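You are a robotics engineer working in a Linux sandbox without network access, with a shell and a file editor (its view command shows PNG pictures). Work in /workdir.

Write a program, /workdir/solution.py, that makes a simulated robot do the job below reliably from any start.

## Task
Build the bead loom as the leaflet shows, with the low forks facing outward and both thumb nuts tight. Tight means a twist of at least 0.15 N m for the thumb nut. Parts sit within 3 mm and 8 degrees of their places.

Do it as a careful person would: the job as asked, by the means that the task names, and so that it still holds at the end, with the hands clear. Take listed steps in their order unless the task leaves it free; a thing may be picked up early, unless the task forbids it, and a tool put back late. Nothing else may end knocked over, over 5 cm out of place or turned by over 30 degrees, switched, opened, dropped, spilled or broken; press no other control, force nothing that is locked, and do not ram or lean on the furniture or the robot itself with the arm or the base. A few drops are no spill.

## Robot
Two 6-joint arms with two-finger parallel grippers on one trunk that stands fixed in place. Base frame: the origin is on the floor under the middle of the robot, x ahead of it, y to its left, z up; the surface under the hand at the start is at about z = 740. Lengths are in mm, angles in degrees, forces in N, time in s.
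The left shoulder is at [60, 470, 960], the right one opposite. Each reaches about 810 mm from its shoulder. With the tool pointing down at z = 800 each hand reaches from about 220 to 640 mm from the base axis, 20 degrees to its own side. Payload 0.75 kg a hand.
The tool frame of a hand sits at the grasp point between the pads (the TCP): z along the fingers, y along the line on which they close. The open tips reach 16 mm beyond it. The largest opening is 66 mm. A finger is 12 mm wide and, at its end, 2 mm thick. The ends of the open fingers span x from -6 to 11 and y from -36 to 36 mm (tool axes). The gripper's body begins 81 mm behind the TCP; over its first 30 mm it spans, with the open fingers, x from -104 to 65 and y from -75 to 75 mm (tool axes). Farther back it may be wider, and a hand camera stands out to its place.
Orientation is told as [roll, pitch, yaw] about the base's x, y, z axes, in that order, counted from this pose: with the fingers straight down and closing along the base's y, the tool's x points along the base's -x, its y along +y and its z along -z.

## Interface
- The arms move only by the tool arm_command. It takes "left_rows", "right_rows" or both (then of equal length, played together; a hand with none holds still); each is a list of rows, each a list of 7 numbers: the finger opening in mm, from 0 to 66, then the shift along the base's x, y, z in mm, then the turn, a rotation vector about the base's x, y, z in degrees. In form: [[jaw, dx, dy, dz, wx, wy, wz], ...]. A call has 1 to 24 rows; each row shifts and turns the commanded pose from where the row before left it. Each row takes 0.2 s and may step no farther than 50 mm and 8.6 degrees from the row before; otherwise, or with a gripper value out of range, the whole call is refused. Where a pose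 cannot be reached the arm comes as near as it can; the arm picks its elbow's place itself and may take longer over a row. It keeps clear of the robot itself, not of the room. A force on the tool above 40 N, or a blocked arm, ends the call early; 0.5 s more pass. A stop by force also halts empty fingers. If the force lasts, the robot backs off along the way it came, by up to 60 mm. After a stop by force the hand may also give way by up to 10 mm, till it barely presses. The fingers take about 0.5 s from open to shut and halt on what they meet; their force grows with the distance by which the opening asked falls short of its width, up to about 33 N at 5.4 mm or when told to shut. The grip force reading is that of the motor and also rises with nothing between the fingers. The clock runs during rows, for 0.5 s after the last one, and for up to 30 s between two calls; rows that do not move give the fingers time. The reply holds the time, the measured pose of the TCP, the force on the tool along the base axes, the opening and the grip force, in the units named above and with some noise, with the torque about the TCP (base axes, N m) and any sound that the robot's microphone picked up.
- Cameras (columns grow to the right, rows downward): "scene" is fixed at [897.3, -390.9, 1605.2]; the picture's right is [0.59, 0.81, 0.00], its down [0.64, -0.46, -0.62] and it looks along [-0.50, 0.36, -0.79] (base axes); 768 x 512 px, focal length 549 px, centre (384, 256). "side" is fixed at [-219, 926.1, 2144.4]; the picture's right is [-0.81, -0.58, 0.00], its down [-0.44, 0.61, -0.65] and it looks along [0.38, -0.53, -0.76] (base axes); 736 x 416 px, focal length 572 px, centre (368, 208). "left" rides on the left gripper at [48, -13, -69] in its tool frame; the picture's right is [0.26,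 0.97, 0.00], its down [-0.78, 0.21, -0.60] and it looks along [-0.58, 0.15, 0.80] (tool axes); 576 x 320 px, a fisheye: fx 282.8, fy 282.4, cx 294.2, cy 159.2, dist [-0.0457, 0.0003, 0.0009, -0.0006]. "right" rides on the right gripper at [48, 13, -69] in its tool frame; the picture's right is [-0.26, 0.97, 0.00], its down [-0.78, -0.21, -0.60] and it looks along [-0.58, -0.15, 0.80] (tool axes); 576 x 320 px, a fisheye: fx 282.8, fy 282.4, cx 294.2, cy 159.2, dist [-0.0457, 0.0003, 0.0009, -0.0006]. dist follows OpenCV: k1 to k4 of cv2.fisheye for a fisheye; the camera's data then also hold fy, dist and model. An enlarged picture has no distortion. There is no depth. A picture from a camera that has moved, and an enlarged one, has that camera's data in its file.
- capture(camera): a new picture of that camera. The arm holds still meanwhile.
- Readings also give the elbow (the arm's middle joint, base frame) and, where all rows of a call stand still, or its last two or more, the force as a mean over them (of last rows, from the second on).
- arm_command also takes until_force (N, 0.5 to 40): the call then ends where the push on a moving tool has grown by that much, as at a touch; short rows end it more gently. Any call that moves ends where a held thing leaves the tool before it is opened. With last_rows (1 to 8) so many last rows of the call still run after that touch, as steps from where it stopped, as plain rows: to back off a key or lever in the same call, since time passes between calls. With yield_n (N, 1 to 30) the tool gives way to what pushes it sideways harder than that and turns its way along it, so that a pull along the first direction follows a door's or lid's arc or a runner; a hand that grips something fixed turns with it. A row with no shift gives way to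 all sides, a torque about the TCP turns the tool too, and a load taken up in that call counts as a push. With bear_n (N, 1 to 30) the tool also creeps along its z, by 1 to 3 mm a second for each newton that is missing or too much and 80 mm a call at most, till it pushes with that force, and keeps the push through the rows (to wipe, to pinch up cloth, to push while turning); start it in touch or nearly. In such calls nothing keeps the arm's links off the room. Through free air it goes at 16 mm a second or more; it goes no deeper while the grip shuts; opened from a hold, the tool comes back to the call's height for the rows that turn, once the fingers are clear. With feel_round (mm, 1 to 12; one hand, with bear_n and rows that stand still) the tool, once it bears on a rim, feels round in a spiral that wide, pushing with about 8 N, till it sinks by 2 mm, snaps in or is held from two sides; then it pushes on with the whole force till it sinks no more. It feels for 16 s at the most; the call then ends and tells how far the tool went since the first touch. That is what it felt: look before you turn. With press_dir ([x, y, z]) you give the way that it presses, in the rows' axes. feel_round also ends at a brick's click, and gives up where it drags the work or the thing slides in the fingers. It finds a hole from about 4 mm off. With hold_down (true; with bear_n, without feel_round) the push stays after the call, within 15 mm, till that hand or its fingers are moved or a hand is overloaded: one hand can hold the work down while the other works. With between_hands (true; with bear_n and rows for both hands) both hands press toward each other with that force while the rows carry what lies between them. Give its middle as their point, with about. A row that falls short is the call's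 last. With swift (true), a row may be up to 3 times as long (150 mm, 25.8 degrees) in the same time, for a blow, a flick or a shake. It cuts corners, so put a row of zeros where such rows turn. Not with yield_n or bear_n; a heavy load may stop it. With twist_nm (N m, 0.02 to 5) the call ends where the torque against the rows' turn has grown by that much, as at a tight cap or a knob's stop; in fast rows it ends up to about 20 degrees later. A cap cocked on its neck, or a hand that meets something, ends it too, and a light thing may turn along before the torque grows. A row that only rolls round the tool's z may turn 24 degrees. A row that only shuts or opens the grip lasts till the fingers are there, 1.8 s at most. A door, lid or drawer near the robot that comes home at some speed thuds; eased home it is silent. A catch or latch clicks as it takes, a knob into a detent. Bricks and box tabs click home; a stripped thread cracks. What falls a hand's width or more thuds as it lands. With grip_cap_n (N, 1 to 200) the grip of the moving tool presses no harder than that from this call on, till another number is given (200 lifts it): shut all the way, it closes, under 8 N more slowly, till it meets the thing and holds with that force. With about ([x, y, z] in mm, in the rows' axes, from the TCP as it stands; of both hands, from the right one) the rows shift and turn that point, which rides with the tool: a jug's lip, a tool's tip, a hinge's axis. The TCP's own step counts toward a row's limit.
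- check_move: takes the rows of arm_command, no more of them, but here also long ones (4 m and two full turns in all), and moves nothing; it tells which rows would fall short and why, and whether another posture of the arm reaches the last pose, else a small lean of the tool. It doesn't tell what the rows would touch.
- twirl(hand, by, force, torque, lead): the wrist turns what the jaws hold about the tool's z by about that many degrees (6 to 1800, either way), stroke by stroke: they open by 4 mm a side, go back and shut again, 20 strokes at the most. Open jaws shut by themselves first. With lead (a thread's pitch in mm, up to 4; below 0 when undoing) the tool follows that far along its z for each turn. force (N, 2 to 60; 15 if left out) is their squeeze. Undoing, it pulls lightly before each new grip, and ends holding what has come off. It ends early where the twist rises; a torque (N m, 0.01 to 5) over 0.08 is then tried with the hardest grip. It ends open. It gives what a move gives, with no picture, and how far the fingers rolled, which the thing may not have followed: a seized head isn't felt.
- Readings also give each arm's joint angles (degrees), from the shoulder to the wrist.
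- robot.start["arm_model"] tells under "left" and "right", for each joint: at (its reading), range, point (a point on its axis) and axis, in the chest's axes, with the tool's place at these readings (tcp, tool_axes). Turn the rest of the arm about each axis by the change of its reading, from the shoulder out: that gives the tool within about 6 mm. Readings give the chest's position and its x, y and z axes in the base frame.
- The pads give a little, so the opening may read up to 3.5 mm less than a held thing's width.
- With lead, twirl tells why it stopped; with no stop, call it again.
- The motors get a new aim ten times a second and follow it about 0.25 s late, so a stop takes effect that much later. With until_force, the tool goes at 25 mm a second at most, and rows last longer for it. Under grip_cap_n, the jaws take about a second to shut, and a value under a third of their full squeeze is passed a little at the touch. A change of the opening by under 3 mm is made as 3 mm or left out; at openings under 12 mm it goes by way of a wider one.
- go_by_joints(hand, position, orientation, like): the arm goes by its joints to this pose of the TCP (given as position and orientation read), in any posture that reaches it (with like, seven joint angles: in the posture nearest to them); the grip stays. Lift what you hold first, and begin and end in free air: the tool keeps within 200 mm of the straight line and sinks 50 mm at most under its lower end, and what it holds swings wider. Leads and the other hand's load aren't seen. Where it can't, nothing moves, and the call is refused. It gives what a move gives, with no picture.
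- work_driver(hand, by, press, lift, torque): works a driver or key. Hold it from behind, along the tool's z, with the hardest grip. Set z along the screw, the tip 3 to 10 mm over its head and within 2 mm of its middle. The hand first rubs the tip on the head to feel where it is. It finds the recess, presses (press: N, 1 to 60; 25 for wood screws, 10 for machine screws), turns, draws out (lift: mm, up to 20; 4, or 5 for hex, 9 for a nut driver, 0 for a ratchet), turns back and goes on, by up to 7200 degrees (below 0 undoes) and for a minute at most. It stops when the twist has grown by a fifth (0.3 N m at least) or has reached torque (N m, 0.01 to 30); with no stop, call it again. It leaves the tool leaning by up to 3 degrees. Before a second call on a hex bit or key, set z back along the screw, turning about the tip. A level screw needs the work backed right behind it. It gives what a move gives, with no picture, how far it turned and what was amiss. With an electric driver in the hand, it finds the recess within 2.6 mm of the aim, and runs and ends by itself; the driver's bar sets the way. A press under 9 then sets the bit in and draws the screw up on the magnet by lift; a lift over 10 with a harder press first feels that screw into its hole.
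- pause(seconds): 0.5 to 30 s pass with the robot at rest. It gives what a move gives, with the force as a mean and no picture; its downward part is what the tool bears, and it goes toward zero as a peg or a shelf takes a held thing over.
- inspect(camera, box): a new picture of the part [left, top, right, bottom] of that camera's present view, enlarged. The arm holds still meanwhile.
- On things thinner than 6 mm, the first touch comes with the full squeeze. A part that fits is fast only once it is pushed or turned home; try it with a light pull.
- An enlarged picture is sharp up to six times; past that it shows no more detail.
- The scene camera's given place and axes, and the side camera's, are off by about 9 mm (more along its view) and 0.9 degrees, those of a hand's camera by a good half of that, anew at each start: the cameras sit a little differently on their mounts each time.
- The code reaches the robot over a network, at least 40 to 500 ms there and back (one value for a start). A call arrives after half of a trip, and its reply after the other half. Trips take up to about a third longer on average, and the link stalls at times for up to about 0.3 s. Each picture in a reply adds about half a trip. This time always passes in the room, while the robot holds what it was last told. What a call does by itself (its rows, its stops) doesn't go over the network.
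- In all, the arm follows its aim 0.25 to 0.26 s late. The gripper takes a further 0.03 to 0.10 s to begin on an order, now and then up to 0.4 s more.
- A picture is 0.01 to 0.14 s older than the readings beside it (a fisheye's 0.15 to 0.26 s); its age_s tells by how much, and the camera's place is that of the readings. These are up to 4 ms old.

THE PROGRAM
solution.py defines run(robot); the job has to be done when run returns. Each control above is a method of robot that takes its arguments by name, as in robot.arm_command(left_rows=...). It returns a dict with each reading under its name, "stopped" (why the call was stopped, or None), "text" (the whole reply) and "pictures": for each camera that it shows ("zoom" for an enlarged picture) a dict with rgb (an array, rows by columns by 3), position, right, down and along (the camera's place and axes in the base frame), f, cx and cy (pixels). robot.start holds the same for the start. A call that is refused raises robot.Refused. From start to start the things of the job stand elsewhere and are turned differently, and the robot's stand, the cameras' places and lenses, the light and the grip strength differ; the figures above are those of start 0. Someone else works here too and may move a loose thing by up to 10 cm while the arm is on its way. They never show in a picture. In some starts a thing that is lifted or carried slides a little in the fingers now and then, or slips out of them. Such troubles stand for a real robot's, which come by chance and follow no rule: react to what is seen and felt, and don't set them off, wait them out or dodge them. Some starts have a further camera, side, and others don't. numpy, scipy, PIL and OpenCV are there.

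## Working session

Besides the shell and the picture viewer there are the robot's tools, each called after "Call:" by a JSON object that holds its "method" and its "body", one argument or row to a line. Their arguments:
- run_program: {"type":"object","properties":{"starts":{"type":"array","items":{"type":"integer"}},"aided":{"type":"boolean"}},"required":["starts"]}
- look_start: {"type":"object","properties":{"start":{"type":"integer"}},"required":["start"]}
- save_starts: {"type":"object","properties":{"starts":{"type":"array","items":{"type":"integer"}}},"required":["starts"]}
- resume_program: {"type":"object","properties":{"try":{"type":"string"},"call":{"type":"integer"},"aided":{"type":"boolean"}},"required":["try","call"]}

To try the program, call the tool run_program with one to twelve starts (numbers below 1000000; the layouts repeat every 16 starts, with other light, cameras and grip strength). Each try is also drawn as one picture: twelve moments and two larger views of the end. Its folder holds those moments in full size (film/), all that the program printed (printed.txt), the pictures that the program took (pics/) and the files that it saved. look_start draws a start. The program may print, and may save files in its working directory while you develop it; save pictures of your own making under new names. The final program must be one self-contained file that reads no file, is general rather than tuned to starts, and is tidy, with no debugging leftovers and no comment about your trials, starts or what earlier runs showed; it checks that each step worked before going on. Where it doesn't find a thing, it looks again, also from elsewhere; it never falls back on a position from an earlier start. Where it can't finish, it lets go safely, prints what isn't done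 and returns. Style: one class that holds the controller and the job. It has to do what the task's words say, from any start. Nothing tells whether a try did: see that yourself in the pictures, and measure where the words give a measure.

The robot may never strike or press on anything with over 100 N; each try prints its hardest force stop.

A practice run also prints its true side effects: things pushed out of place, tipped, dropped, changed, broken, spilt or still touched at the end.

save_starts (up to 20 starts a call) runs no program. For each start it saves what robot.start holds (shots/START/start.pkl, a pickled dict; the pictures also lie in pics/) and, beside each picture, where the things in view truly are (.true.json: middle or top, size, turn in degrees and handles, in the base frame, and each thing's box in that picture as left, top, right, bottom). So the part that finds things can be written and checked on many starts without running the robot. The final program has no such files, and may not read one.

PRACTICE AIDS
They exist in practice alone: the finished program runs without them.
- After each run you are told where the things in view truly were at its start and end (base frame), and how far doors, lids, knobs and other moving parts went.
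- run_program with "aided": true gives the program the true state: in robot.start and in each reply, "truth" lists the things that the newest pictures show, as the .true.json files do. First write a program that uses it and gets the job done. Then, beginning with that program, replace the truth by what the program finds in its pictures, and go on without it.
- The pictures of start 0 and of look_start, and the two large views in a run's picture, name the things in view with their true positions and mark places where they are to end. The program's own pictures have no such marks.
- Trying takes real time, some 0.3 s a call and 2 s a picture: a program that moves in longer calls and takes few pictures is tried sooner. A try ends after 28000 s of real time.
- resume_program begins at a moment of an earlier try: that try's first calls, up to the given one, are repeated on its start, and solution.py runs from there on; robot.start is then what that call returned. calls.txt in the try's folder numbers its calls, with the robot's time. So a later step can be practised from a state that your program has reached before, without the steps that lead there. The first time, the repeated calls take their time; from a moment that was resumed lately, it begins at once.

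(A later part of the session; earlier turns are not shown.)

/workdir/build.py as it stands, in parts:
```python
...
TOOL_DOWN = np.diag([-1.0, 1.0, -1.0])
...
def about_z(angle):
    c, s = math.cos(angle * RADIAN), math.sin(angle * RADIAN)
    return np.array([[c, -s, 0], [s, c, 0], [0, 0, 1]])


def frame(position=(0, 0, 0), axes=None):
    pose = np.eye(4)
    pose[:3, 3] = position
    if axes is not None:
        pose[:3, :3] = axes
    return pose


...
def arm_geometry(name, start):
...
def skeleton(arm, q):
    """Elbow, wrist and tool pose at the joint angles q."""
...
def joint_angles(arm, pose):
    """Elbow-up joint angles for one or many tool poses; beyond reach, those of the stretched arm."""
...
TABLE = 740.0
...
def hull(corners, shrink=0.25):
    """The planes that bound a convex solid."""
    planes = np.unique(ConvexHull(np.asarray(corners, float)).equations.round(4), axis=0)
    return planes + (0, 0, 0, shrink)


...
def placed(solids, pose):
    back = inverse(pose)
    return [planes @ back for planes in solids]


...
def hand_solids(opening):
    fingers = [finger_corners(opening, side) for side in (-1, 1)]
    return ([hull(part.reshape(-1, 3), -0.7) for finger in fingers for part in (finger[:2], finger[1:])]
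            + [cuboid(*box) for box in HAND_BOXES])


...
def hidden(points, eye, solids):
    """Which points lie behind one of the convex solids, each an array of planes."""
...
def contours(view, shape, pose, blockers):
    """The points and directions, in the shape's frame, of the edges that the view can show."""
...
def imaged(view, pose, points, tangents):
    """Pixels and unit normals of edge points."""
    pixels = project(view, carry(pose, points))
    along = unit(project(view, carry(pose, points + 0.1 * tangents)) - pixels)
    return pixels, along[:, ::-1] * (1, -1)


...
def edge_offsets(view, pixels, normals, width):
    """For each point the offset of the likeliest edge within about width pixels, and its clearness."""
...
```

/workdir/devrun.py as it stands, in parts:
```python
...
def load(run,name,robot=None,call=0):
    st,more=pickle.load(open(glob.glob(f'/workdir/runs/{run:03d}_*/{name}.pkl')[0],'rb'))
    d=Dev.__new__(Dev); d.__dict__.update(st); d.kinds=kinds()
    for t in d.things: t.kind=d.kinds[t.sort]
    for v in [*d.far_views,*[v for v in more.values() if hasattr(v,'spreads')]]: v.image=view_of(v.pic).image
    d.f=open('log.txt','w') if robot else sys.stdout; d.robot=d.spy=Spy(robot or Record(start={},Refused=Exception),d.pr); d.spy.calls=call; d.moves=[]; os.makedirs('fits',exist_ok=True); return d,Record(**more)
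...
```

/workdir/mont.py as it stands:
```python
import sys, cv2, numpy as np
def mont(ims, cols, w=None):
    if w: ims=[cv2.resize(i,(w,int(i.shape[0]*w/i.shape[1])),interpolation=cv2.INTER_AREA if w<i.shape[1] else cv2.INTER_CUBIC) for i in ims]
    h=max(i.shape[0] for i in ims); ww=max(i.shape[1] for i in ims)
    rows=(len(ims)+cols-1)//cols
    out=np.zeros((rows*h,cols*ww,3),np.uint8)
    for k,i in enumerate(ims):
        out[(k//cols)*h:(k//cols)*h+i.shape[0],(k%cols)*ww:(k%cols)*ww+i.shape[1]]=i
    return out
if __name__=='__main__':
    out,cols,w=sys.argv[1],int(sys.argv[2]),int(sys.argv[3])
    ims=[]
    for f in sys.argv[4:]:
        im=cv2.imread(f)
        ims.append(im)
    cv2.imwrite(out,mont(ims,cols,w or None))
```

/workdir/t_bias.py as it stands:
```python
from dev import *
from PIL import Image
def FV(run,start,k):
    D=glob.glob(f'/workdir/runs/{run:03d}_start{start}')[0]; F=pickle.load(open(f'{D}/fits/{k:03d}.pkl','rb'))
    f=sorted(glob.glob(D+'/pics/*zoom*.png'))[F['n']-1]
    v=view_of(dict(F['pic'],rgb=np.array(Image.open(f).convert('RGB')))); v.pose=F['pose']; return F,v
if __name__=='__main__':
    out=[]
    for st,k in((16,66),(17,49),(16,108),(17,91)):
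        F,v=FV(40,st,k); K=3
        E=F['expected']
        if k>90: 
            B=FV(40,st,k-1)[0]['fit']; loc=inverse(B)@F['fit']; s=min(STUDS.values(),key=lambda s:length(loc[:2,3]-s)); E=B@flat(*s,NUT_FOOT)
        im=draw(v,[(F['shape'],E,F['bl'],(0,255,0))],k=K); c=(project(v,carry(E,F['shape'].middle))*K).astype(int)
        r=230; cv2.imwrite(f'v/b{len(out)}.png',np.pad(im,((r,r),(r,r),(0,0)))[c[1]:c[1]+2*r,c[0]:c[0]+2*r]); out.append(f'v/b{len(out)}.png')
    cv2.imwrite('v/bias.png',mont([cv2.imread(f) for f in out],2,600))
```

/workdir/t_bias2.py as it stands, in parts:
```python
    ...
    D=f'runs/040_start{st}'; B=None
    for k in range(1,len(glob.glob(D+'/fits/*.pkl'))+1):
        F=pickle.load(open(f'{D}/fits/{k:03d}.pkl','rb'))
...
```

```bash
cd /workdir && grep -v " far \|settle\| fit" runs/041_start20/log.txt | sed -n '/sits teal/,$p' | cut -c1-165 | head -50
```

```text
[166]   sits teal spool True [ 0.7 -0.1  0.2] tilt 0.1
[166] MOVE red spool [ 460. -245.  740.] right lean 0 w 33 cost 0.1 to seat [ -2. -62.  20.]
[194]   lower [ 1.58 45.51] F [-4.  -4.3  8.5] 5 calls
[195]   STIR 2.0 [ 1.11 37.29]
[203]   lower [0.62 0.74] F [-2.1 -3.2 10. ] 8 calls
[209]   sits red spool True [-0.6  0.1  0.2] tilt 0.5
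[209] MOVE thumb nut [425. 371. 740.] left lean 0 w 24 cost 0.0 to seat [-68. -62.  56.]
[238]   lower [ 0.4  -0.05] F [0.  1.1 9.6] 5 calls
[239]   stroke 90.0 True q6 43 M 0.09 w 22.4 g 28.6 off [ 3.5  0.5 16.8] z 62.2
[240]   stroke 90.0 True q6 -47 M 0.18 w 22.4 g 29.0 off [ 4.2  0.2 16.1] z 62.2
[241]   stroke 90.0 True q6 -137 M 0.16 w 22.4 g 28.5 off [ 4.1 -0.4 15.5] z 62.2
[251]   stroke 270.0 True q6 -136 M 0.15 w 22.4 g 29.1 off [ 2.4  0.3 13.7] z 61.5
[261]   stroke 270.0 True q6 -135 M 0.15 w 22.4 g 28.8 off [ 3.1  2.4 16.8] z 60.6
[268]   stroke 270.0 True q6 -135 M 0.13 w 22.4 g 28.6 off [ 0.7  0.4 17.5] z 59.9
[275]   stroke 270.0 True q6 -134 M 0.13 w 22.4 g 28.8 off [ 2.1  0.7 18.2] z 59.2
[282]   stroke 270.0 True q6 -134 M 0.12 w 22.4 g 29.1 off [ 1.2  2.5 18.5] z 58.5
[294]   stroke 270.0 True q6 -136 M 0.1 w 22.4 g 29.4 off [-1.8 -2.  21.7] z 57.7
[301]   stroke 270.0 True q6 -134 M 0.16 w 22.4 g 29.2 off [ 1.3  3.6 20.3] z 57.1
[307]   !! arm_command stopped in row 4 (left hand): the torque grew by the amount asked; the commanded pose is now the measured one ['stops so far: 1, the hardest a
[308]   stroke 270.0 False q6 115 M 0.21 w 22.4 g 29.6 off [ 3.5 -0.7 19.1] z 56.2
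[313]   stroke 14 True q6 121 M 0.2 w 22.7 g 29.3 off [ 2.9 -0.8 17.8] z 56.3
[317]   stroke 14 True q6 113 M 0.34 w 22.4 g 28.9 off [ 4.  -1.1 17.9] z 56.3
[321]   stroke 14 True q6 112 M 0.36 w 22.4 g 28.8 off [ 4.9 -1.4 18.1] z 56.3
[325]   stroke 14 True q6 111 M 0.36 w 22.4 g 28.7 off [ 4.5 -0.8 19.5] z 56.3
[329]   stroke 14 True q6 110 M 0.38 w 22.4 g 28.9 off [ 2.6 -0.1 20.9] z 56.3
[333]   stroke 14 True q6 109 M 0.41 w 22.7 g 29.2 off [ 3.3 -0.  21. ] z 56.3
[335]   tighten [[0.2, 0.34, 0.36, 0.36, 0.38, 0.41], [0.09, 0.13, 0.11, 0.08, 0.09, 0.05]]
[343]   stroke 14 True q6 121 M 0.22 w 22.7 g 29.2 off [ 2.9 -0.2 19.1] z 56.2
[347]   stroke 14 True q6 112 M 0.32 w 22.4 g 28.6 off [ 2.8 -1.  17.2] z 56.2
[351]   stroke 14 True q6 111 M 0.28 w 22.4 g 29.2 off [ 1.3 -0.9 17.3] z 56.2
[355]   stroke 14 True q6 103 M 0.27 w 22.4 g 29.1 off [ 2.2 -0.9 17.3] z 56.2
[359]   stroke 14 True q6 94 M 0.34 w 23.0 g 28.9 off [ 3.  -0.9 17.3] z 56.2
[363]   stroke 14 True q6 92 M 0.31 w 22.4 g 28.6 off [ 1.6 -0.8 17.1] z 56.2
[365]   tighten [[0.22, 0.32, 0.28, 0.27, 0.34, 0.31], [0.11, 0.09, 0.06, 0.1, 0.1, 0.07]]
[370] MOVE thumb nut [425. 371. 740.] left lean -18 w 24 cost 5.1 to base [-10.  -5.  20.]
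[373] REPORT Setback: the thumb nut is not seen where it should be.
[381]   match thumb nut pic56 close 1s 0.32@532,391,12/-67/t90 0.29@555,399,12/79/t90 0.27@531,378,8/-0/t0 0.24@532,391,30/-94/t90
[381]   match thumb nut pic56 close tumbled 1s 0.40@529,355,18/37/t131 0.40@526,356,21/18/t131 0.38@551,288,18/24/t131 0.37@544,314,17/18/t129
[381] RECOG thumb nut False [425. 371. 748.] 130
[391]   match thumb nut pic63 close 0s 0.55@215,116,12/175/t90 0.54@192,156,11/-130/t90 0.47@215,116,12/97/t90 0.46@198,81,11/-46/t90
[391]   match thumb nut pic63 close tumbled 1s 0.69@287,144,17/-7/t114 0.65@286,168,18/-7/t114 0.65@287,159,15/-7/t69 0.63@215,119,27/-16/t92
[394] RECOG thumb nut False [244. 116. 752.] 55
[398]   match thumb nut pic65 close 0s 0.39@606,-190,11/-76/t90 0.28@686,-148,12/91/t90 0.25@650,-148,12/94/t90 0.25@664,-148,12/94/t90
[398]   match thumb nut pic65 close tumbled 1s 0.77@598,-190,28/-52/t102 0.76@600,-191,25/-60/t73 0.68@600,-191,26/-60/t70 0.32@668,-156,4/84/t95
[401] RECOG thumb nut False [ 629. -122.  751.] 55
[405]   match thumb nut pic67 close 0s 0.26@453,254,12/-89/t90 0.25@462,254,12/-85/t90 0.24@435,254,12/-81/t90 0.20@448,254,12/-89/t90
[405]   match thumb nut pic67 close tumbled 1s 0.70@406,169,69/-101/t54 0.65@419,168,65/-82/t55 0.31@381,217,18/-85/t103 0.27@385,225,10/-93/t75
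[408] RECOG thumb nut False [439. 232. 750.] 55
[412]   match thumb nut pic69 close 0s 0.51@636,-254,17/-74/t90 0.46@653,-268,18/-50/t90 0.42@620,-264,17/-72/t90 0.39@618,-226,17/-65/t90
[412]   match thumb nut pic69 close tumbled 1s 0.75@598,-202,36/122/t83 0.69@623,-255,37/-64/t106 0.53@633,-253,26/-53/t106 0.41@639,-237,8/34/t60
```

```bash
cd /workdir && grep "nut" runs/041_start20/log.txt | grep -v "stroke" | sed -n '1,40p' | cut -c1-150 | grep -v "pic[2356] far"; echo ...;  grep "RECOG.*True\|REPORT\|MOVE" runs/041_start20/log.txt | tail -32 | cut -c1-120
```

```text
[78]   match thumb nut pic1 far 2s 0.42@617,-146,14/2/t0 0.40@633,-179,9/-0/t0 0.38@623,-159,9/-0/t0 0.38@618,-136,12/-1/t0
[78]   match thumb nut pic4 far 3s 0.38@254,-100,9/-7/t0 0.32@374,-104,8/-0/t0 0.31@375,-83,8/0/t0 0.31@404,-50,28/0/t0
[82]   match thumb nut pic27 close 1s 0.87@426,372,8/7/t0 0.87@426,372,8/-0/t0 0.87@426,372,8/0/t0 0.87@426,372,8/1/t0
[82]   fit36 pic27 thumb nut score 0.87 n 52 sur 0.5 [ 0.1 -0.  -0.6 -0.1 -0.  -0.3]
[82] RECOG thumb nut True [434. 397. 736.] 55
[82]   match thumb nut pic1 far 3s 0.41@641,-179,14/-0/t0 0.41@640,-178,15/1/t0 0.39@623,-159,9/-0/t0 0.38@614,-128,10/0/t0
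[82]   match thumb nut pic4 far 2s 0.40@531,-245,14/-0/t0 0.38@254,-100,9/-7/t0 0.33@246,-135,9/-0/t0 0.29@548,-157,9/0/t0
[85]   match thumb nut pic28 close 1s 0.85@426,372,8/-0/t0 0.83@426,372,8/-0/t0 0.24@448,352,8/-0/t0 0.20@484,370,8/-0/t0
[85]   fit38 pic28 thumb nut score 0.84 n 43 sur 0.2 [ 0.  -0.  -0.2 -0.  -0.  -0. ]
[85] RECOG thumb nut True [435. 397. 736.] 55
[89] COMPARE bas 2/-0 blo 2 cra 1 spo 3 spo 4 nut 2 nut 2 cup 2 upr 2/-0 upr 3/-0 upr 2/-0 upr 3/-0 rol 1 rol 2 bar 2 bar 1
[209] MOVE thumb nut [425. 371. 740.] left lean 0 w 24 cost 0.0 to seat [-68. -62.  56.]
[213]   fit57 pic41 thumb nut score 0.84 n 56 sur 0.6 [-0.4  0.1  0.2 -0.   0.   9.1]
[225]   fit59 pic42 thumb nut(held) score 0.80 n 72 sur 0.6 [-0.3 -0.4  0.5 -0.   0.6 -0. ]
[227]   fit61 pic43 thumb nut(held) score 0.82 n 73 sur 0.4 [ 0.  -0.2  0.3 -0.4  0.  -0. ]
[244]   fit63 pic44 thumb nut score 0.80 n 82 sur 1.4 [ 0.2 -0.5 -0.6 -0.1 -0.1  0.1]
[254]   fit65 pic45 thumb nut score 0.82 n 86 sur 0.6 [-0.1 -0.1 -0.2 -0.1  0.2  0. ]
[264]   fit67 pic46 thumb nut score 0.85 n 81 sur 0.2 [-0.  -0.   0.   0.1  0.   0. ]
[271]   fit69 pic47 thumb nut score 0.82 n 85 sur 0.3 [ 0.  -0.1  0.1  0.1 -0.   0. ]
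[278]   fit71 pic48 thumb nut score 0.80 n 80 sur 0.2 [ 0.  -0.  -0.   0.1  0.  -0. ]
[285]   fit73 pic49 thumb nut score 0.82 n 78 sur 0.3 [ 0.  -0.  -0.1  0.1 -0.1  0. ]
[297]   fit75 pic50 thumb nut score 0.83 n 80 sur 0.2 [ 0.   0.   0.1  0.1 -0.  -0. ]
[304]   fit77 pic51 thumb nut score 0.79 n 82 sur 0.4 [ 0.1  0.1 -0.2  0.1  0.  -0. ]
[311]   fit79 pic52 thumb nut score 0.78 n 78 sur 0.3 [ 0.   0.   0.3  0.   0.  -0. ]
[338]   fit81 pic53 thumb nut score 0.81 n 81 sur 0.3 [ 0.  -0.  -0.1  0.1 -0.1  0. ]
[370]   fit83 pic54 thumb nut score 0.87 n 67 sur 0.6 [ 0.2  0.1  0.   0.  -0.1 -0. ]
[370] MOVE thumb nut [425. 371. 740.] left lean -18 w 24 cost 5.1 to base [-10.  -5.  20.]
[373]   fit84 pic55 thumb nut score 0.12 n 64 sur 1.4 [-0.2 -0.9 -0.6 -0.   0.  -0.6]
[373] REPORT Setback: the thumb nut is not seen where it should be.
[381]   fit86 pic56 thumb nut score 0.17 n 52 sur 1.3 [-4.7  0.8  0.  -0.  -0.   0.1]
[381]   match thumb nut pic56 close 1s 0.32@532,391,12/-67/t90 0.29@555,399,12/79/t90 0.27@531,378,8/-0/t0 0.24@532,391,30/-94/t90
[381]   match thumb nut pic56 close tumbled 1s 0.40@529,355,18/37/t131 0.40@526,356,21/18/t131 0.38@551,288,18/24/t131 0.37@544,314,17/18/t129
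...
[209] MOVE thumb nut [425. 371. 740.] left lean 0 w 24 cost 0.0 to seat [-68. -62.  56.]
[370] MOVE thumb nut [425. 371. 740.] left lean -18 w 24 cost 5.1 to base [-10.  -5.  20.]
[373] REPORT Setback: the thumb nut is not seen where it should be.
[415] RECOG thumb nut True [ 675. -203.  754.] 55
[415] MOVE thumb nut [ 597. -215.  785.] right lean 36 w 24 cost 8.8 to table [ 522. -375.  740.]
[419] REPORT Setback: the thumb nut is not seen where it should be.
[432] RECOG thumb nut True [ 593. -208.  786.] 130
[432] REPORT Setback: no grip brings the thumb nut to its place.
[435] RECOG thumb nut True [ 572. -307.  767.] 130
[435] MOVE thumb nut [ 577. -305.  769.] right lean 90 w 24 cost 15.4 to table [ 547. -392.  752.]
[449] REPORT Setback: the grip on the thumb nut missed.
[500] RECOG thumb nut True [340.   0. 740.] 170
[500] REPORT Setback: no grip brings the thumb nut to its place.
[512] RECOG thumb nut True [303.  43. 752.] 130
[512] MOVE thumb nut [292.  19. 766.] left lean 45 w 24 cost 14.1 to base [-50.  35.  20.]
[516] REPORT Setback: the thumb nut is not seen where it should be.
[566] RECOG thumb nut True [340.   0. 740.] 170
[566] REPORT Setback: no grip brings the thumb nut to its place.
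[619] RECOG thumb nut True [340.   0. 740.] 170
[619] REPORT Setback: no grip brings the thumb nut to its place.
[648] REPORT Setback: the bar cradle has moved.
[655] RECOG bar cradle True [ 626. -290.  750.] 130
[706] RECOG thumb nut True [340.   0. 740.] 170
[706] REPORT Setback: no grip brings the thumb nut to its place.
[755] RECOG thumb nut True [340.   0. 740.] 170
[755] REPORT Setback: no grip brings the thumb nut to its place.
[797] RECOG thumb nut True [340.   0. 740.] 170
[797] REPORT Setback: no grip brings the thumb nut to its place.
[805] RECOG thumb nut True [302.  48. 752.] 130
[805] MOVE thumb nut [291.  46. 752.] right lean -99 w 24 cost 15.9 to table [ 390. -271.  752.]
[808] REPORT Setback: the thumb nut is not seen where it should be.
[813] REPORT Not done: nut not in its place; cup not in its place; upright not in its place; upright not in its place; u
```

```bash
cd /workdir && sed -n '1,/RECOG teal/p' runs/041_start20/log.txt | grep -v "match parts.*far\|match bar.*far\|match teal.*far" | cut -c1-140 | head -48; grep "\[82\].*match.*far" runs/041_start20/log.txt | cut -c1-140
```

```text
[8]   match base pic1 far 3s 0.84@542,-310,41/28/t1 0.80@518,-263,43/-152/t2 0.78@535,-294,52/28/t1 0.37@669,-116,21/-92/t1
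[8]   match base pic2 far 1s 0.54@489,118,22/-92/t0 0.43@692,175,5/-91/t3 0.42@462,161,20/90/t0 0.39@677,200,24/-92/t2
[8]   match base pic3 far 1s 0.64@504,-240,25/-152/t2 0.49@538,-317,16/-152/t1 0.47@511,-255,19/28/t1 0.41@539,-308,18/28/t1
[8]   match base pic4 far 1s 0.79@481,26,12/-92/t0 0.56@674,70,15/-92/t0 0.56@664,56,25/-93/t0 0.54@621,25,-18/-5/t2
[8]   match base pic5 far 1s 0.47@558,413,20/70/t1 0.47@712,496,12/-2/t1 0.46@744,488,16/-2/t1 0.44@636,477,21/-0/t0
[8]   match base pic6 far 1s 0.42@340,-105,17/77/t1 0.40@332,-141,36/77/t2 0.37@358,-27,24/77/t1 0.36@340,-106,18/-103/t1
[11]   fit1 pic7  score 0.94 n 166 sur 0.9 [-2.8 -3.   1.9  0.  -0.2  0.1]
[11]   match base pic7 close 1s 0.38@520,-338,14/-153/t3 0.36@523,-329,20/-156/t3 0.35@540,-317,3/23/t0 0.33@508,-336,21/-156/t2
[11] RECOG base False [ 542. -310.  781.] 55
[14]   fit2 pic8  score 0.95 n 166 sur 0.9 [-2.6 -3.3  2.1  0.1 -0.1  0.1]
[14]   match base pic8 close 1s 0.33@520,-336,27/-153/t4 0.28@509,-243,25/-5/t2 0.28@545,-232,20/-5/t1 0.27@493,-313,21/-152/t1
[14] RECOG base False [ 518. -263.  783.] 55
[18]   fit3 pic9  score 0.90 n 164 sur 2.3 [ 6.4 -2.1  6.1 -0.9  0.  -0.2]
[18]   match base pic9 close 1s 0.79@491,17,27/-92/t2 0.79@491,17,27/-92/t2 0.48@491,17,27/88/t2 0.44@491,20,28/88/t2
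[18]   fit4 pic9 base score 0.79 n 278 sur 0.8 [ 0.   0.   6.9 -0.1 -2.2 -0. ]
[18] RECOG base True [481.  26. 752.] 55
[21]   fit5 pic10  score 0.93 n 163 sur 2.5 [ 6.2 -1.2  6.7 -1.   0.  -0.5]
[21]   fit6 pic10 base score 0.83 n 273 sur 1.5 [-1.2 -1.1  2.1 -0.5  0.3 -0.6]
[24]   fit7 pic11  score 0.97 n 164 sur 2.5 [ 2.2  6.4  1.7 -0.  -0.9  0.2]
[24]   fit8 pic11 base score 0.85 n 223 sur 1.0 [ 0.3  0.8 -0.6 -0.  -0.1  0. ]
[27]   fit9 pic12 base score 0.84 n 276 sur 1.6 [-0.4 -0.7  0.5  0.  -0.1  0.1]
[27]   fit10 pic1 base score 0.73 n 39 sur 1.5 [  1.1 -17.9  18.4  -0.9  -0.3  -0.4]
[27]   fit11 pic2 base score 0.97 n 22 sur 0.1 [-0.2  0.3  0.2  0.  -0.   0. ]
[27]   fit12 pic3 base score 0.97 n 22 sur 0.2 [ 0.1 -0.2 -0.1 -0.   0.   0. ]
[27]   fit13 pic4 base score 0.79 n 81 sur 1.6 [10.8 10.3 -7.8 -0.1 -0.1  0.5]
[27]   fit14 pic5 base score 0.88 n 30 sur 0.8 [-0.   0.4  0.1  0.1 -0.   0. ]
[27]   fit15 pic6 base score 0.78 n 76 sur 0.7 [ 0.2  0.2 -0.4 -0.  -0.   0. ]
[31]   fit16 pic13  score 0.92 n 166 sur 0.9 [-1.4 -4.4  0.6  0.1 -0.   0.1]
[31]   fit17 pic13 base score 0.82 n 267 sur 1.1 [ 6.1 -1.  -1.7  0.6  1.5 -2. ]
[34]   fit18 pic14 base score 0.89 n 268 sur 1.4 [-3.   2.6  1.3  0.4  0.5  0.6]
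[37]   fit19 pic15 base score 0.89 n 248 sur 0.8 [-0.4 -0.4 -0.1 -0.1  0.2  0.1]
[37]   fit20 pic1 base score 0.93 n 26 sur 0.1 [ 0.  -0.1 -0.1  0.  -0.  -0. ]
[37]   fit21 pic2 base score 0.92 n 24 sur 0.1 [ 0.1 -0.1 -0.1  0.  -0.  -0. ]
[37]   fit22 pic3 base score 0.93 n 26 sur 0.1 [-0.   0.1  0.1 -0.   0.  -0. ]
[37]   fit23 pic4 base score 0.78 n 70 sur 0.3 [ 0.2  0.5 -0.4 -0.   0.   0. ]
[37]   fit24 pic5 base score 0.88 n 27 sur 0.4 [ 0.   0.2 -0.   0.   0.   0. ]
[37]   fit25 pic6 base score 0.78 n 69 sur 0.5 [ 0.  -0.1 -0.  -0.  -0.   0. ]
[41]   match parts block pic16 close 6s 0.72@616,317,49/-72/t0 0.36@608,342,49/108/t0 0.34@619,309,48/108/t1 0.32@633,265,49/108/t1
[41]   fit26 pic16 parts block score 0.71 n 525 sur 0.9 [-0.  -0.   1.3  0.3 -0.2 -0. ]
[41] RECOG parts block True [615. 320. 788.] 55
[45]   match bar cradle pic17 close 9s 0.70@624,-291,15/-62/t1 0.59@624,-291,15/118/t0 0.58@624,-291,15/118/t0 0.58@624,-291,15/118/t0
[45]   fit27 pic17 bar cradle score 0.70 n 628 sur 2.0 [-0.   0.  -1.1 -0.8 -0.6 -0.1]
[45] RECOG bar cradle True [ 624. -289.  755.] 55
[49]   fit28 pic18 base score 0.87 n 263 sur 0.8 [ 0.7  0.  -0.1 -0.  -0.1 -0. ]
[49]   match teal spool pic18 close 3s
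[49] RECOG teal spool False [340.   0. 740.] 170
[82]   match thumb nut pic1 far 3s 0.41@641,-179,14/-0/t0 0.41@640,-178,15/1/t0 0.39@623,-159,9/-0/t0 0.38@614,-128,10/0/t0
[82]   match thumb nut pic2 far 3s 0.83@435,397,-4/-2/t0 0.30@618,-172,23/-0/t1 0.30@623,-160,9/0/t0 0.28@640,-176,9/-0/t0
[82]   match thumb nut pic3 far 3s 0.50@670,-245,16/-0/t1 0.49@686,-261,8/-0/t0 0.44@676,-256,13/-0/t0 0.44@647,-191,7/-0/t0
[82]   match thumb nut pic4 far 2s 0.40@531,-245,14/-0/t0 0.38@254,-100,9/-7/t0 0.33@246,-135,9/-0/t0 0.29@548,-157,9/0/t0
[82]   match thumb nut pic5 far 1s 0.31@741,564,7/0/t0 0.30@732,563,8/-0/t0 0.27@759,563,8/-0/t0 0.25@714,525,8/0/t0
[82]   match thumb nut pic6 far 3s 0.37@467,-479,8/-0/t0 0.34@452,-483,8/-0/t0 0.31@621,-242,14/-0/t0 0.28@404,-50,28/0/t0
```

```bash
cd /workdir && python3 mont.py v/m.png 3 480 runs/041_start20/fits/0{10,11,12,13,14,15}.jpg
```

```text
(no output)
```

View /workdir/v/m.png

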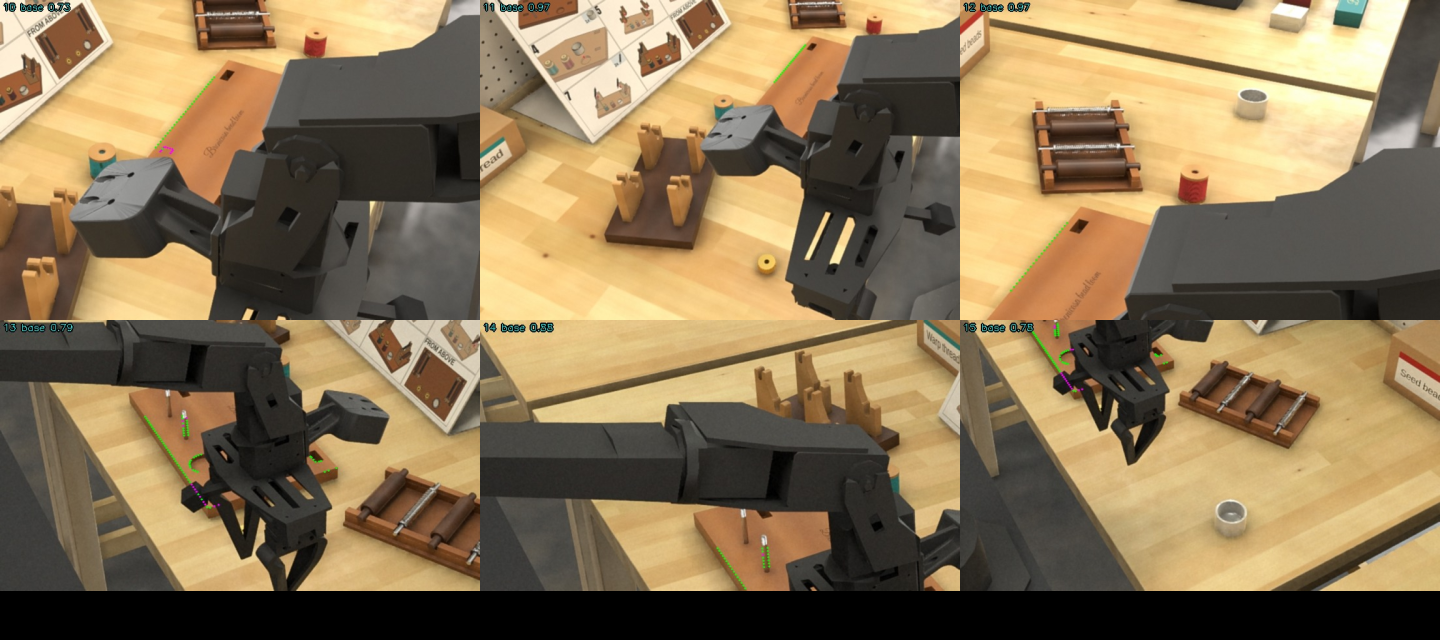

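```bash
cd /workdir && cat > t_park.py <<'E'
from dev import *
cams=[]
for f in sorted(glob.glob('shots/*/pics/*_s[ci]*[ed].json')+glob.glob('runs/04*/pics/000_s*.json')):
    if 'true' in f: continue
    j=json.load(open(f)); cams.append((f.split('/')[1],f[-10:-5],np.array(j['position'])))
print([(c[0][-2:],c[1][1:3],*c[2].round(-1).astype(int).tolist()) for c in cams][::2])
st=pickle.load(open('shots/0/start.pkl','rb')); A=[arm_geometry(n,st) for n in('left','right')]
pts=np.array([(x,y,TABLE+10) for x in range(260,680,40) for y in range(-520,420,40)],float); corners=np.array(list(itertools.product((-40,40),repeat=3)))
def sol(arm,pose):
    q=joint_angles(arm,pose); e,w,T=skeleton(arm,q)
    return placed(hand_solids(66),T)+[hull(np.vstack([corners+a,corners+b])) for a,b in((arm.shoulder,e),(e,w))],q
for ang in(5,30,60,90,120):
  for r,z in((230,20),(170,0)):
    S=[];
    for a in A:
        R=about_z(-a.side*ang); s,q=sol(a,frame(a.shoulder+R@(r,0,z),R@TOOL_DOWN)); S+=s
    h=np.array([hidden(pts,c[2],S).mean() for c in cams]); sc=np.array([c[1]=='scene' for c in cams])
    print(ang,r,q.round(),'scene',np.percentile(h[sc],[50,80,100]).round(2),'side',np.percentile(h[~sc],[50,80,100]).round(2))
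E
python3 t_park.py
```

```text
[('16', 'ce', 130, 480, 1640), ('17', 'ce', 220, -740, 1450), ('18', 'ce', 480, 1060, 1440), ('19', 'ce', 190, 750, 1880), ('20', 'ce', 240, 710, 1360), ('21', 'ce', -130, 810, 1600), ('22', 'ce', 40, -750, 1930), ('23', 'ce', 90, -630, 2120), ('0', 'ce', 900, -390, 1610), ('1', 'ce', -200, 1210, 1940), ('10', 'ce', -330, 1030, 2040), ('11', 'ce', -10, -540, 2070), ('12', 'ce', 110, -650, 1470), ('13', 'ce', 80, -910, 1760), ('14', 'ce', 840, -540, 1530), ('15', 'ce', 730, -620, 1380), ('2', 'ce', 60, -1090, 1630), ('3', 'ce', -110, -610, 1910), ('4', 'ce', 360, 500, 1650), ('5', 'ce', 1070, 190, 1490), ('6', 'ce', 20, -700, 1960), ('7', 'ce', 350, -840, 1420), ('8', 'ce', 330, -830, 1800), ('9', 'ce', 1000, -30, 1560)]
5 230 [ -5. -22. 128.   0.  74.   0.] scene [0.12 0.41 0.77] side [0.01 0.23 0.52]
5 170 [ -5. -34. 140.   0.  74.  -0.] scene [0.06 0.24 0.44] side [0.   0.17 0.48]
30 230 [-30. -22. 128.   0.  74.  -0.] scene [0.05 0.34 0.59] side [0.   0.21 0.67]
30 170 [-30. -34. 140.   0.  74.   0.] scene [0.02 0.15 0.45] side [0.   0.16 0.51]
60 230 [-60. -22. 128.   0.  74.   0.] scene [0.   0.06 0.55] side [0.   0.16 0.58]
60 170 [-60. -34. 140.   0.  74.   0.] scene [0.   0.03 0.41] side [0.   0.16 0.57]
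90 230 [-90. -22. 128.   0.  74.   0.] scene [0.   0.   0.47] side [0.   0.08 0.55]
90 170 [-90. -34. 140.   0.  74.   0.] scene [0.   0.   0.42] side [0.   0.09 0.58]
120 230 [-120.  -22.  128.    0.   74.    0.] scene [0.   0.   0.38] side [0.   0.08 0.45]
120 170 [-120.  -34.  140.    0.   74.    0.] scene [0.   0.02 0.42] side [0.   0.11 0.45]
```

```bash
cd /workdir && grep -B3 "RECOG thumb nut True" runs/041_start20/log.txt | tail -n +10 | grep -v "^--\|RECOG\|base score\|cradle" | cut -c1-100; python3 mont.py v/m.png 4 400 $(grep -B2 "RECOG thumb nut True" runs/041_start20/log.txt | tail -n +8 | grep -o "fit[0-9]*" | head -12 | sed 's/fit//' | xargs printf "runs/041_start20/fits/%03d.jpg ")
```

```text
[412]   match thumb nut pic69 close tumbled 1s 0.75@598,-202,36/122/t83 0.69@623,-255,37/-64/t106 0.
[412]   fit104 pic69 thumb nut score 0.73 n 45 sur 1.3 [-8.4 -6.7 16.4 -0.2 -0.1  0.6]
[415]   fit105 pic70 thumb nut score 0.65 n 36 sur 6.4 [ 4.5 -1.4 -6.4  2.5 -2.6 -0.5]
[429]   match thumb nut pic72 close tumbled 1s 0.79@569,-303,37/37/t95 0.78@570,-304,36/26/t84 0.76@
[429]   fit112 pic72 thumb nut score 0.81 n 39 sur 0.1 [ 0.3 -0.3 -0.7  0.1 -0.2 -0.1]
[432]   fit113 pic74 thumb nut score 0.67 n 34 sur 4.9 [ 0.2 -3.8 -9.1  4.  -0.7  0.5]
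[432] REPORT Setback: no grip brings the thumb nut to its place.
[435]   fit115 pic75 thumb nut score 0.59 n 46 sur 1.7 [-3.3 -4.1 -0.1  0.  -0.1 -2.4]
[497]   match thumb nut pic93 close 1s 0.66@303,46,12/172/t90 0.65@303,47,12/-179/t90 0.63@303,46,12
[497]   fit141 pic93 thumb nut score 0.65 n 42 sur 0.6 [ 0.  -2.2  0.1  0.   0.2 -2.4]
[500]   fit142 pic94 thumb nut score 0.58 n 34 sur 1.0 [-0.4 -0.   0.  -0.  -0.2 -0.7]
[508]   match thumb nut pic95 close tumbled 1s 0.62@298,24,30/6/t78 0.61@208,130,16/-48/t135 0.61@20
[508]   fit145 pic95 thumb nut score 0.68 n 36 sur 0.9 [-2.3 -8.2 10.7 -0.7 -0.4  0.5]
[512]   fit146 pic96 thumb nut score 0.49 n 28 sur 4.1 [  4.9   2.5 -12.4  14.    3.3   1.9]
[563]   match thumb nut pic114 close 1s 0.70@303,48,12/179/t90 0.65@304,45,12/171/t90 0.64@303,49,12
[563]   fit173 pic114 thumb nut score 0.68 n 40 sur 0.6 [ 0.1 -3.3  0.1 -0.   0.2 -1.1]
[566]   fit174 pic115 thumb nut score 0.58 n 29 sur 0.7 [ 0.1 -0.3  0.1 -0.  -0.2 -0.4]
[619]   fit199 pic132 thumb nut score 0.62 n 40 sur 0.7 [ 0.8 -1.4 -0.   0.  -0.1  0.3]
[706]   fit242 pic162 thumb nut score 0.65 n 43 sur 1.0 [-1.7  2.3  0.   0.   0.  -0.1]
[755]   fit267 pic179 thumb nut score 0.63 n 45 sur 1.0 [-0.2  2.3 -0.   0.   0.   1.3]
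[797]   fit290 pic195 thumb nut score 0.64 n 46 sur 0.4 [-0.2  0.6  0.  -0.   0.1  1. ]
[797] REPORT Setback: no grip brings the thumb nut to its place.
[805]   fit292 pic196 thumb nut score 0.58 n 42 sur 1.7 [-2.8 -2.6 -0.  -0.   0.   2.8]
```

View /workdir/v/m.png

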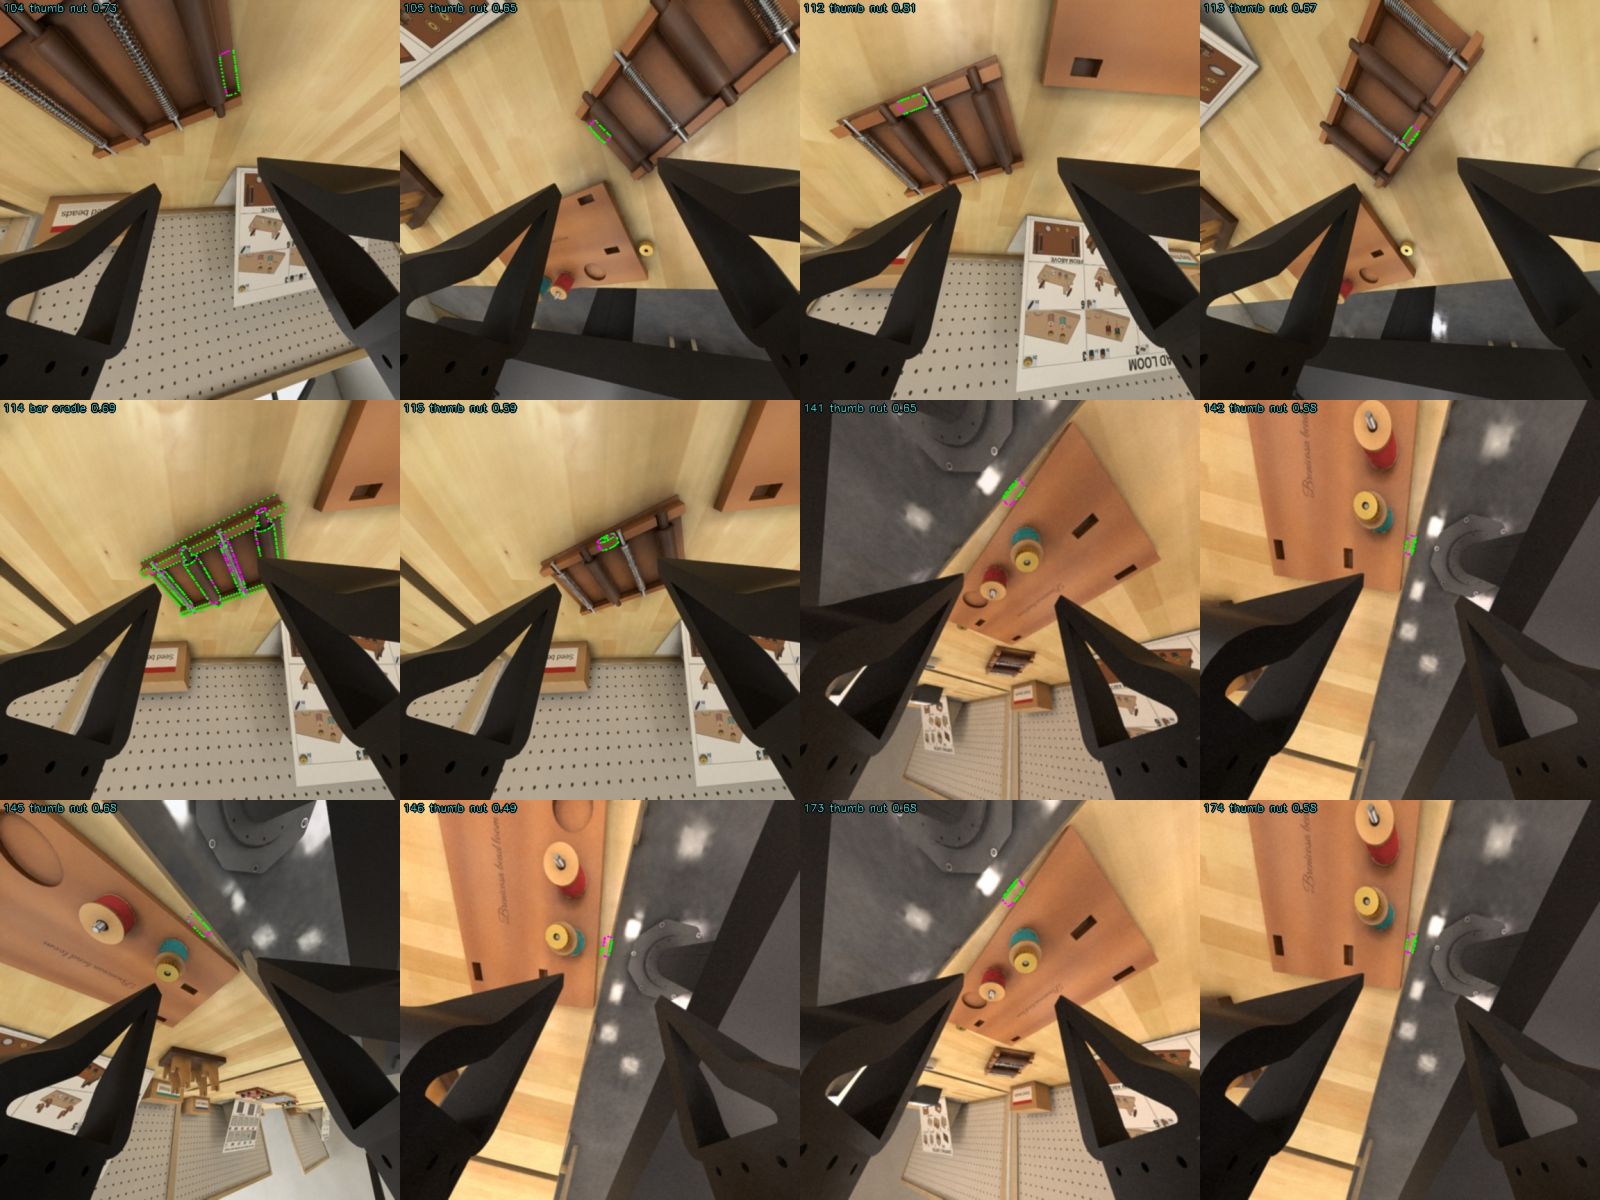

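```bash
cd /workdir && cat > t_bal.py <<'E'
from t_bias import *
import collections, scipy.linalg
res=collections.defaultdict(list)
for run,st in ((41,20),(41,18),(41,21),(41,23),(41,19)):
    D=f'runs/{run:03d}_start{st}'
    for k in range(1,len(glob.glob(D+'/fits/*.pkl'))+1):
        F=pickle.load(open(f'{D}/fits/{k:03d}.pkl','rb'))
        if not F['label'] or F['score']<.4 or F['pose'][2,3]>1200 or 'held' in F['label'] or (F['label']=='base' and k%5): continue
        F,v=FV(run,st,k); p,t=contours(v,F['shape'],F['fit'],F['bl'])
        if len(p)<20: continue
        px,n=imaged(v,F['fit'],p,t); o,m=edge_offsets(v,px,n,1.2)
        w=scipy.linalg.eigh((n.T*m)@n,n.T@n+1e-6*np.eye(2),eigvals_only=True)[0]
        L=np.round(np.arctan2(n[:,1],n[:,0])*4/np.pi).astype(int)%4; b=min(m[L==i].mean() for i in range(4) if (L==i).sum()>=3)
        lab=F['label'].split()[-1]; 
        if st==20 and k>84 and lab=='nut': lab='FALSE'
        res[lab].append((m.mean(),w,b))
for k,v in res.items(): v=np.array(v); print(k,len(v),'score',np.percentile(v[:,0],[0,10,50,100]),'eig',np.percentile(v[:,1],[0,10,50,90,100]),'bin',np.percentile(v[:,2],[0,10,50,90,100]))
E
python3 t_bal.py
```

```text
block 33 score [0.11 0.12 0.71 0.84] eig [0.09 0.1  0.66 0.75 0.81] bin [0.02 0.07 0.54 0.72 0.77]
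cradle 44 score [0.08 0.12 0.67 0.76] eig [0.06 0.1  0.59 0.69 0.72] bin [0.04 0.08 0.41 0.57 0.64]
base 80 score [0.05 0.09 0.14 0.94] eig [-0.    0.07  0.12  0.85  0.92] bin [0.01 0.04 0.09 0.85 0.92]
spool 41 score [0.03 0.08 0.74 0.89] eig [0.02 0.06 0.67 0.83 0.88] bin [0.01 0.05 0.58 0.8  0.86]
nut 134 score [0.06 0.1  0.22 0.92] eig [0.05 0.08 0.17 0.84 0.9 ] bin [0.03 0.05 0.13 0.81 0.88]
cup 14 score [0.16 0.17 0.57 0.95] eig [0.12 0.13 0.55 0.91 0.92] bin [0.1  0.12 0.53 0.9  0.91]
FALSE 67 score [0.4  0.47 0.65 0.9 ] eig [0.05 0.08 0.21 0.53 0.7 ] bin [0.   0.03 0.18 0.57 0.7 ]
upright 50 score [0.08 0.1  0.14 0.79] eig [0.07 0.08 0.12 0.7  0.77] bin [0.   0.03 0.1  0.69 0.76]
roller 18 score [0.09 0.1  0.16 0.69] eig [0.06 0.06 0.12 0.52 0.56] bin [0.03 0.03 0.11 0.32 0.47]
bar 18 score [0.09 0.11 0.21 0.68] eig [0.04 0.07 0.11 0.48 0.53] bin [0.01 0.02 0.08 0.41 0.46]
```

```bash
cd /workdir && for s in 18 20 21; do ls runs/041_start$s/pics/*zoom*.png | wc -l; grep -o "pic[0-9]*" runs/041_start$s/log.txt | tail -1; ls runs/041_start$s/pics/ | grep png | tail -2; done; sed -n 1,3p runs/041_start18/calls.txt;  grep -c inspect runs/041_start18/calls.txt
```

```text
125
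pic125
988_zoom.png
991_zoom.png
197
pic197
863_zoom.png
866_zoom.png
127
pic127
995_zoom.png
997_zoom.png
1 2.0 s arm_command
2 5.2 s arm_command
3 5.3 s inspect
125
```

```bash
cd /workdir && sed -i "s#sorted(glob.glob(D+'/pics/\*zoom\*.png'))#sorted(glob.glob(D+'/pics/*zoom*.png'),key=lambda f:int(f.split('/')[-1].split('_')[0]))#" t_bias.py && python3 t_bal.py
```

```text
block 33 score [0.63 0.69 0.75 0.91] eig [0.6  0.66 0.74 0.81 0.89] bin [0.5  0.52 0.7  0.77 0.9 ]
cradle 44 score [0.61 0.64 0.69 0.77] eig [0.52 0.56 0.65 0.69 0.72] bin [0.24 0.32 0.43 0.58 0.64]
base 80 score [0.58 0.69 0.85 0.95] eig [-0.    0.65  0.82  0.9   0.94] bin [0.07 0.51 0.79 0.87 0.94]
spool 41 score [0.7  0.77 0.81 0.89] eig [0.64 0.71 0.78 0.85 0.88] bin [0.56 0.62 0.75 0.82 0.86]
nut 134 score [0.69 0.79 0.85 0.93] eig [0.6  0.76 0.82 0.88 0.91] bin [0.54 0.71 0.79 0.86 0.89]
cup 14 score [0.87 0.88 0.92 0.97] eig [0.86 0.86 0.91 0.94 0.96] bin [0.82 0.83 0.89 0.93 0.94]
FALSE 67 score [0.4  0.47 0.65 0.9 ] eig [0.05 0.08 0.21 0.53 0.7 ] bin [0.   0.03 0.18 0.57 0.7 ]
upright 50 score [0.54 0.66 0.73 0.85] eig [0.49 0.61 0.7  0.76 0.83] bin [0.12 0.35 0.68 0.76 0.84]
roller 18 score [0.59 0.62 0.66 0.71] eig [0.24 0.47 0.52 0.58 0.6 ] bin [0.14 0.21 0.35 0.49 0.54]
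bar 18 score [0.51 0.53 0.6  0.72] eig [0.27 0.38 0.48 0.53 0.59] bin [0.19 0.25 0.37 0.47 0.48]
```

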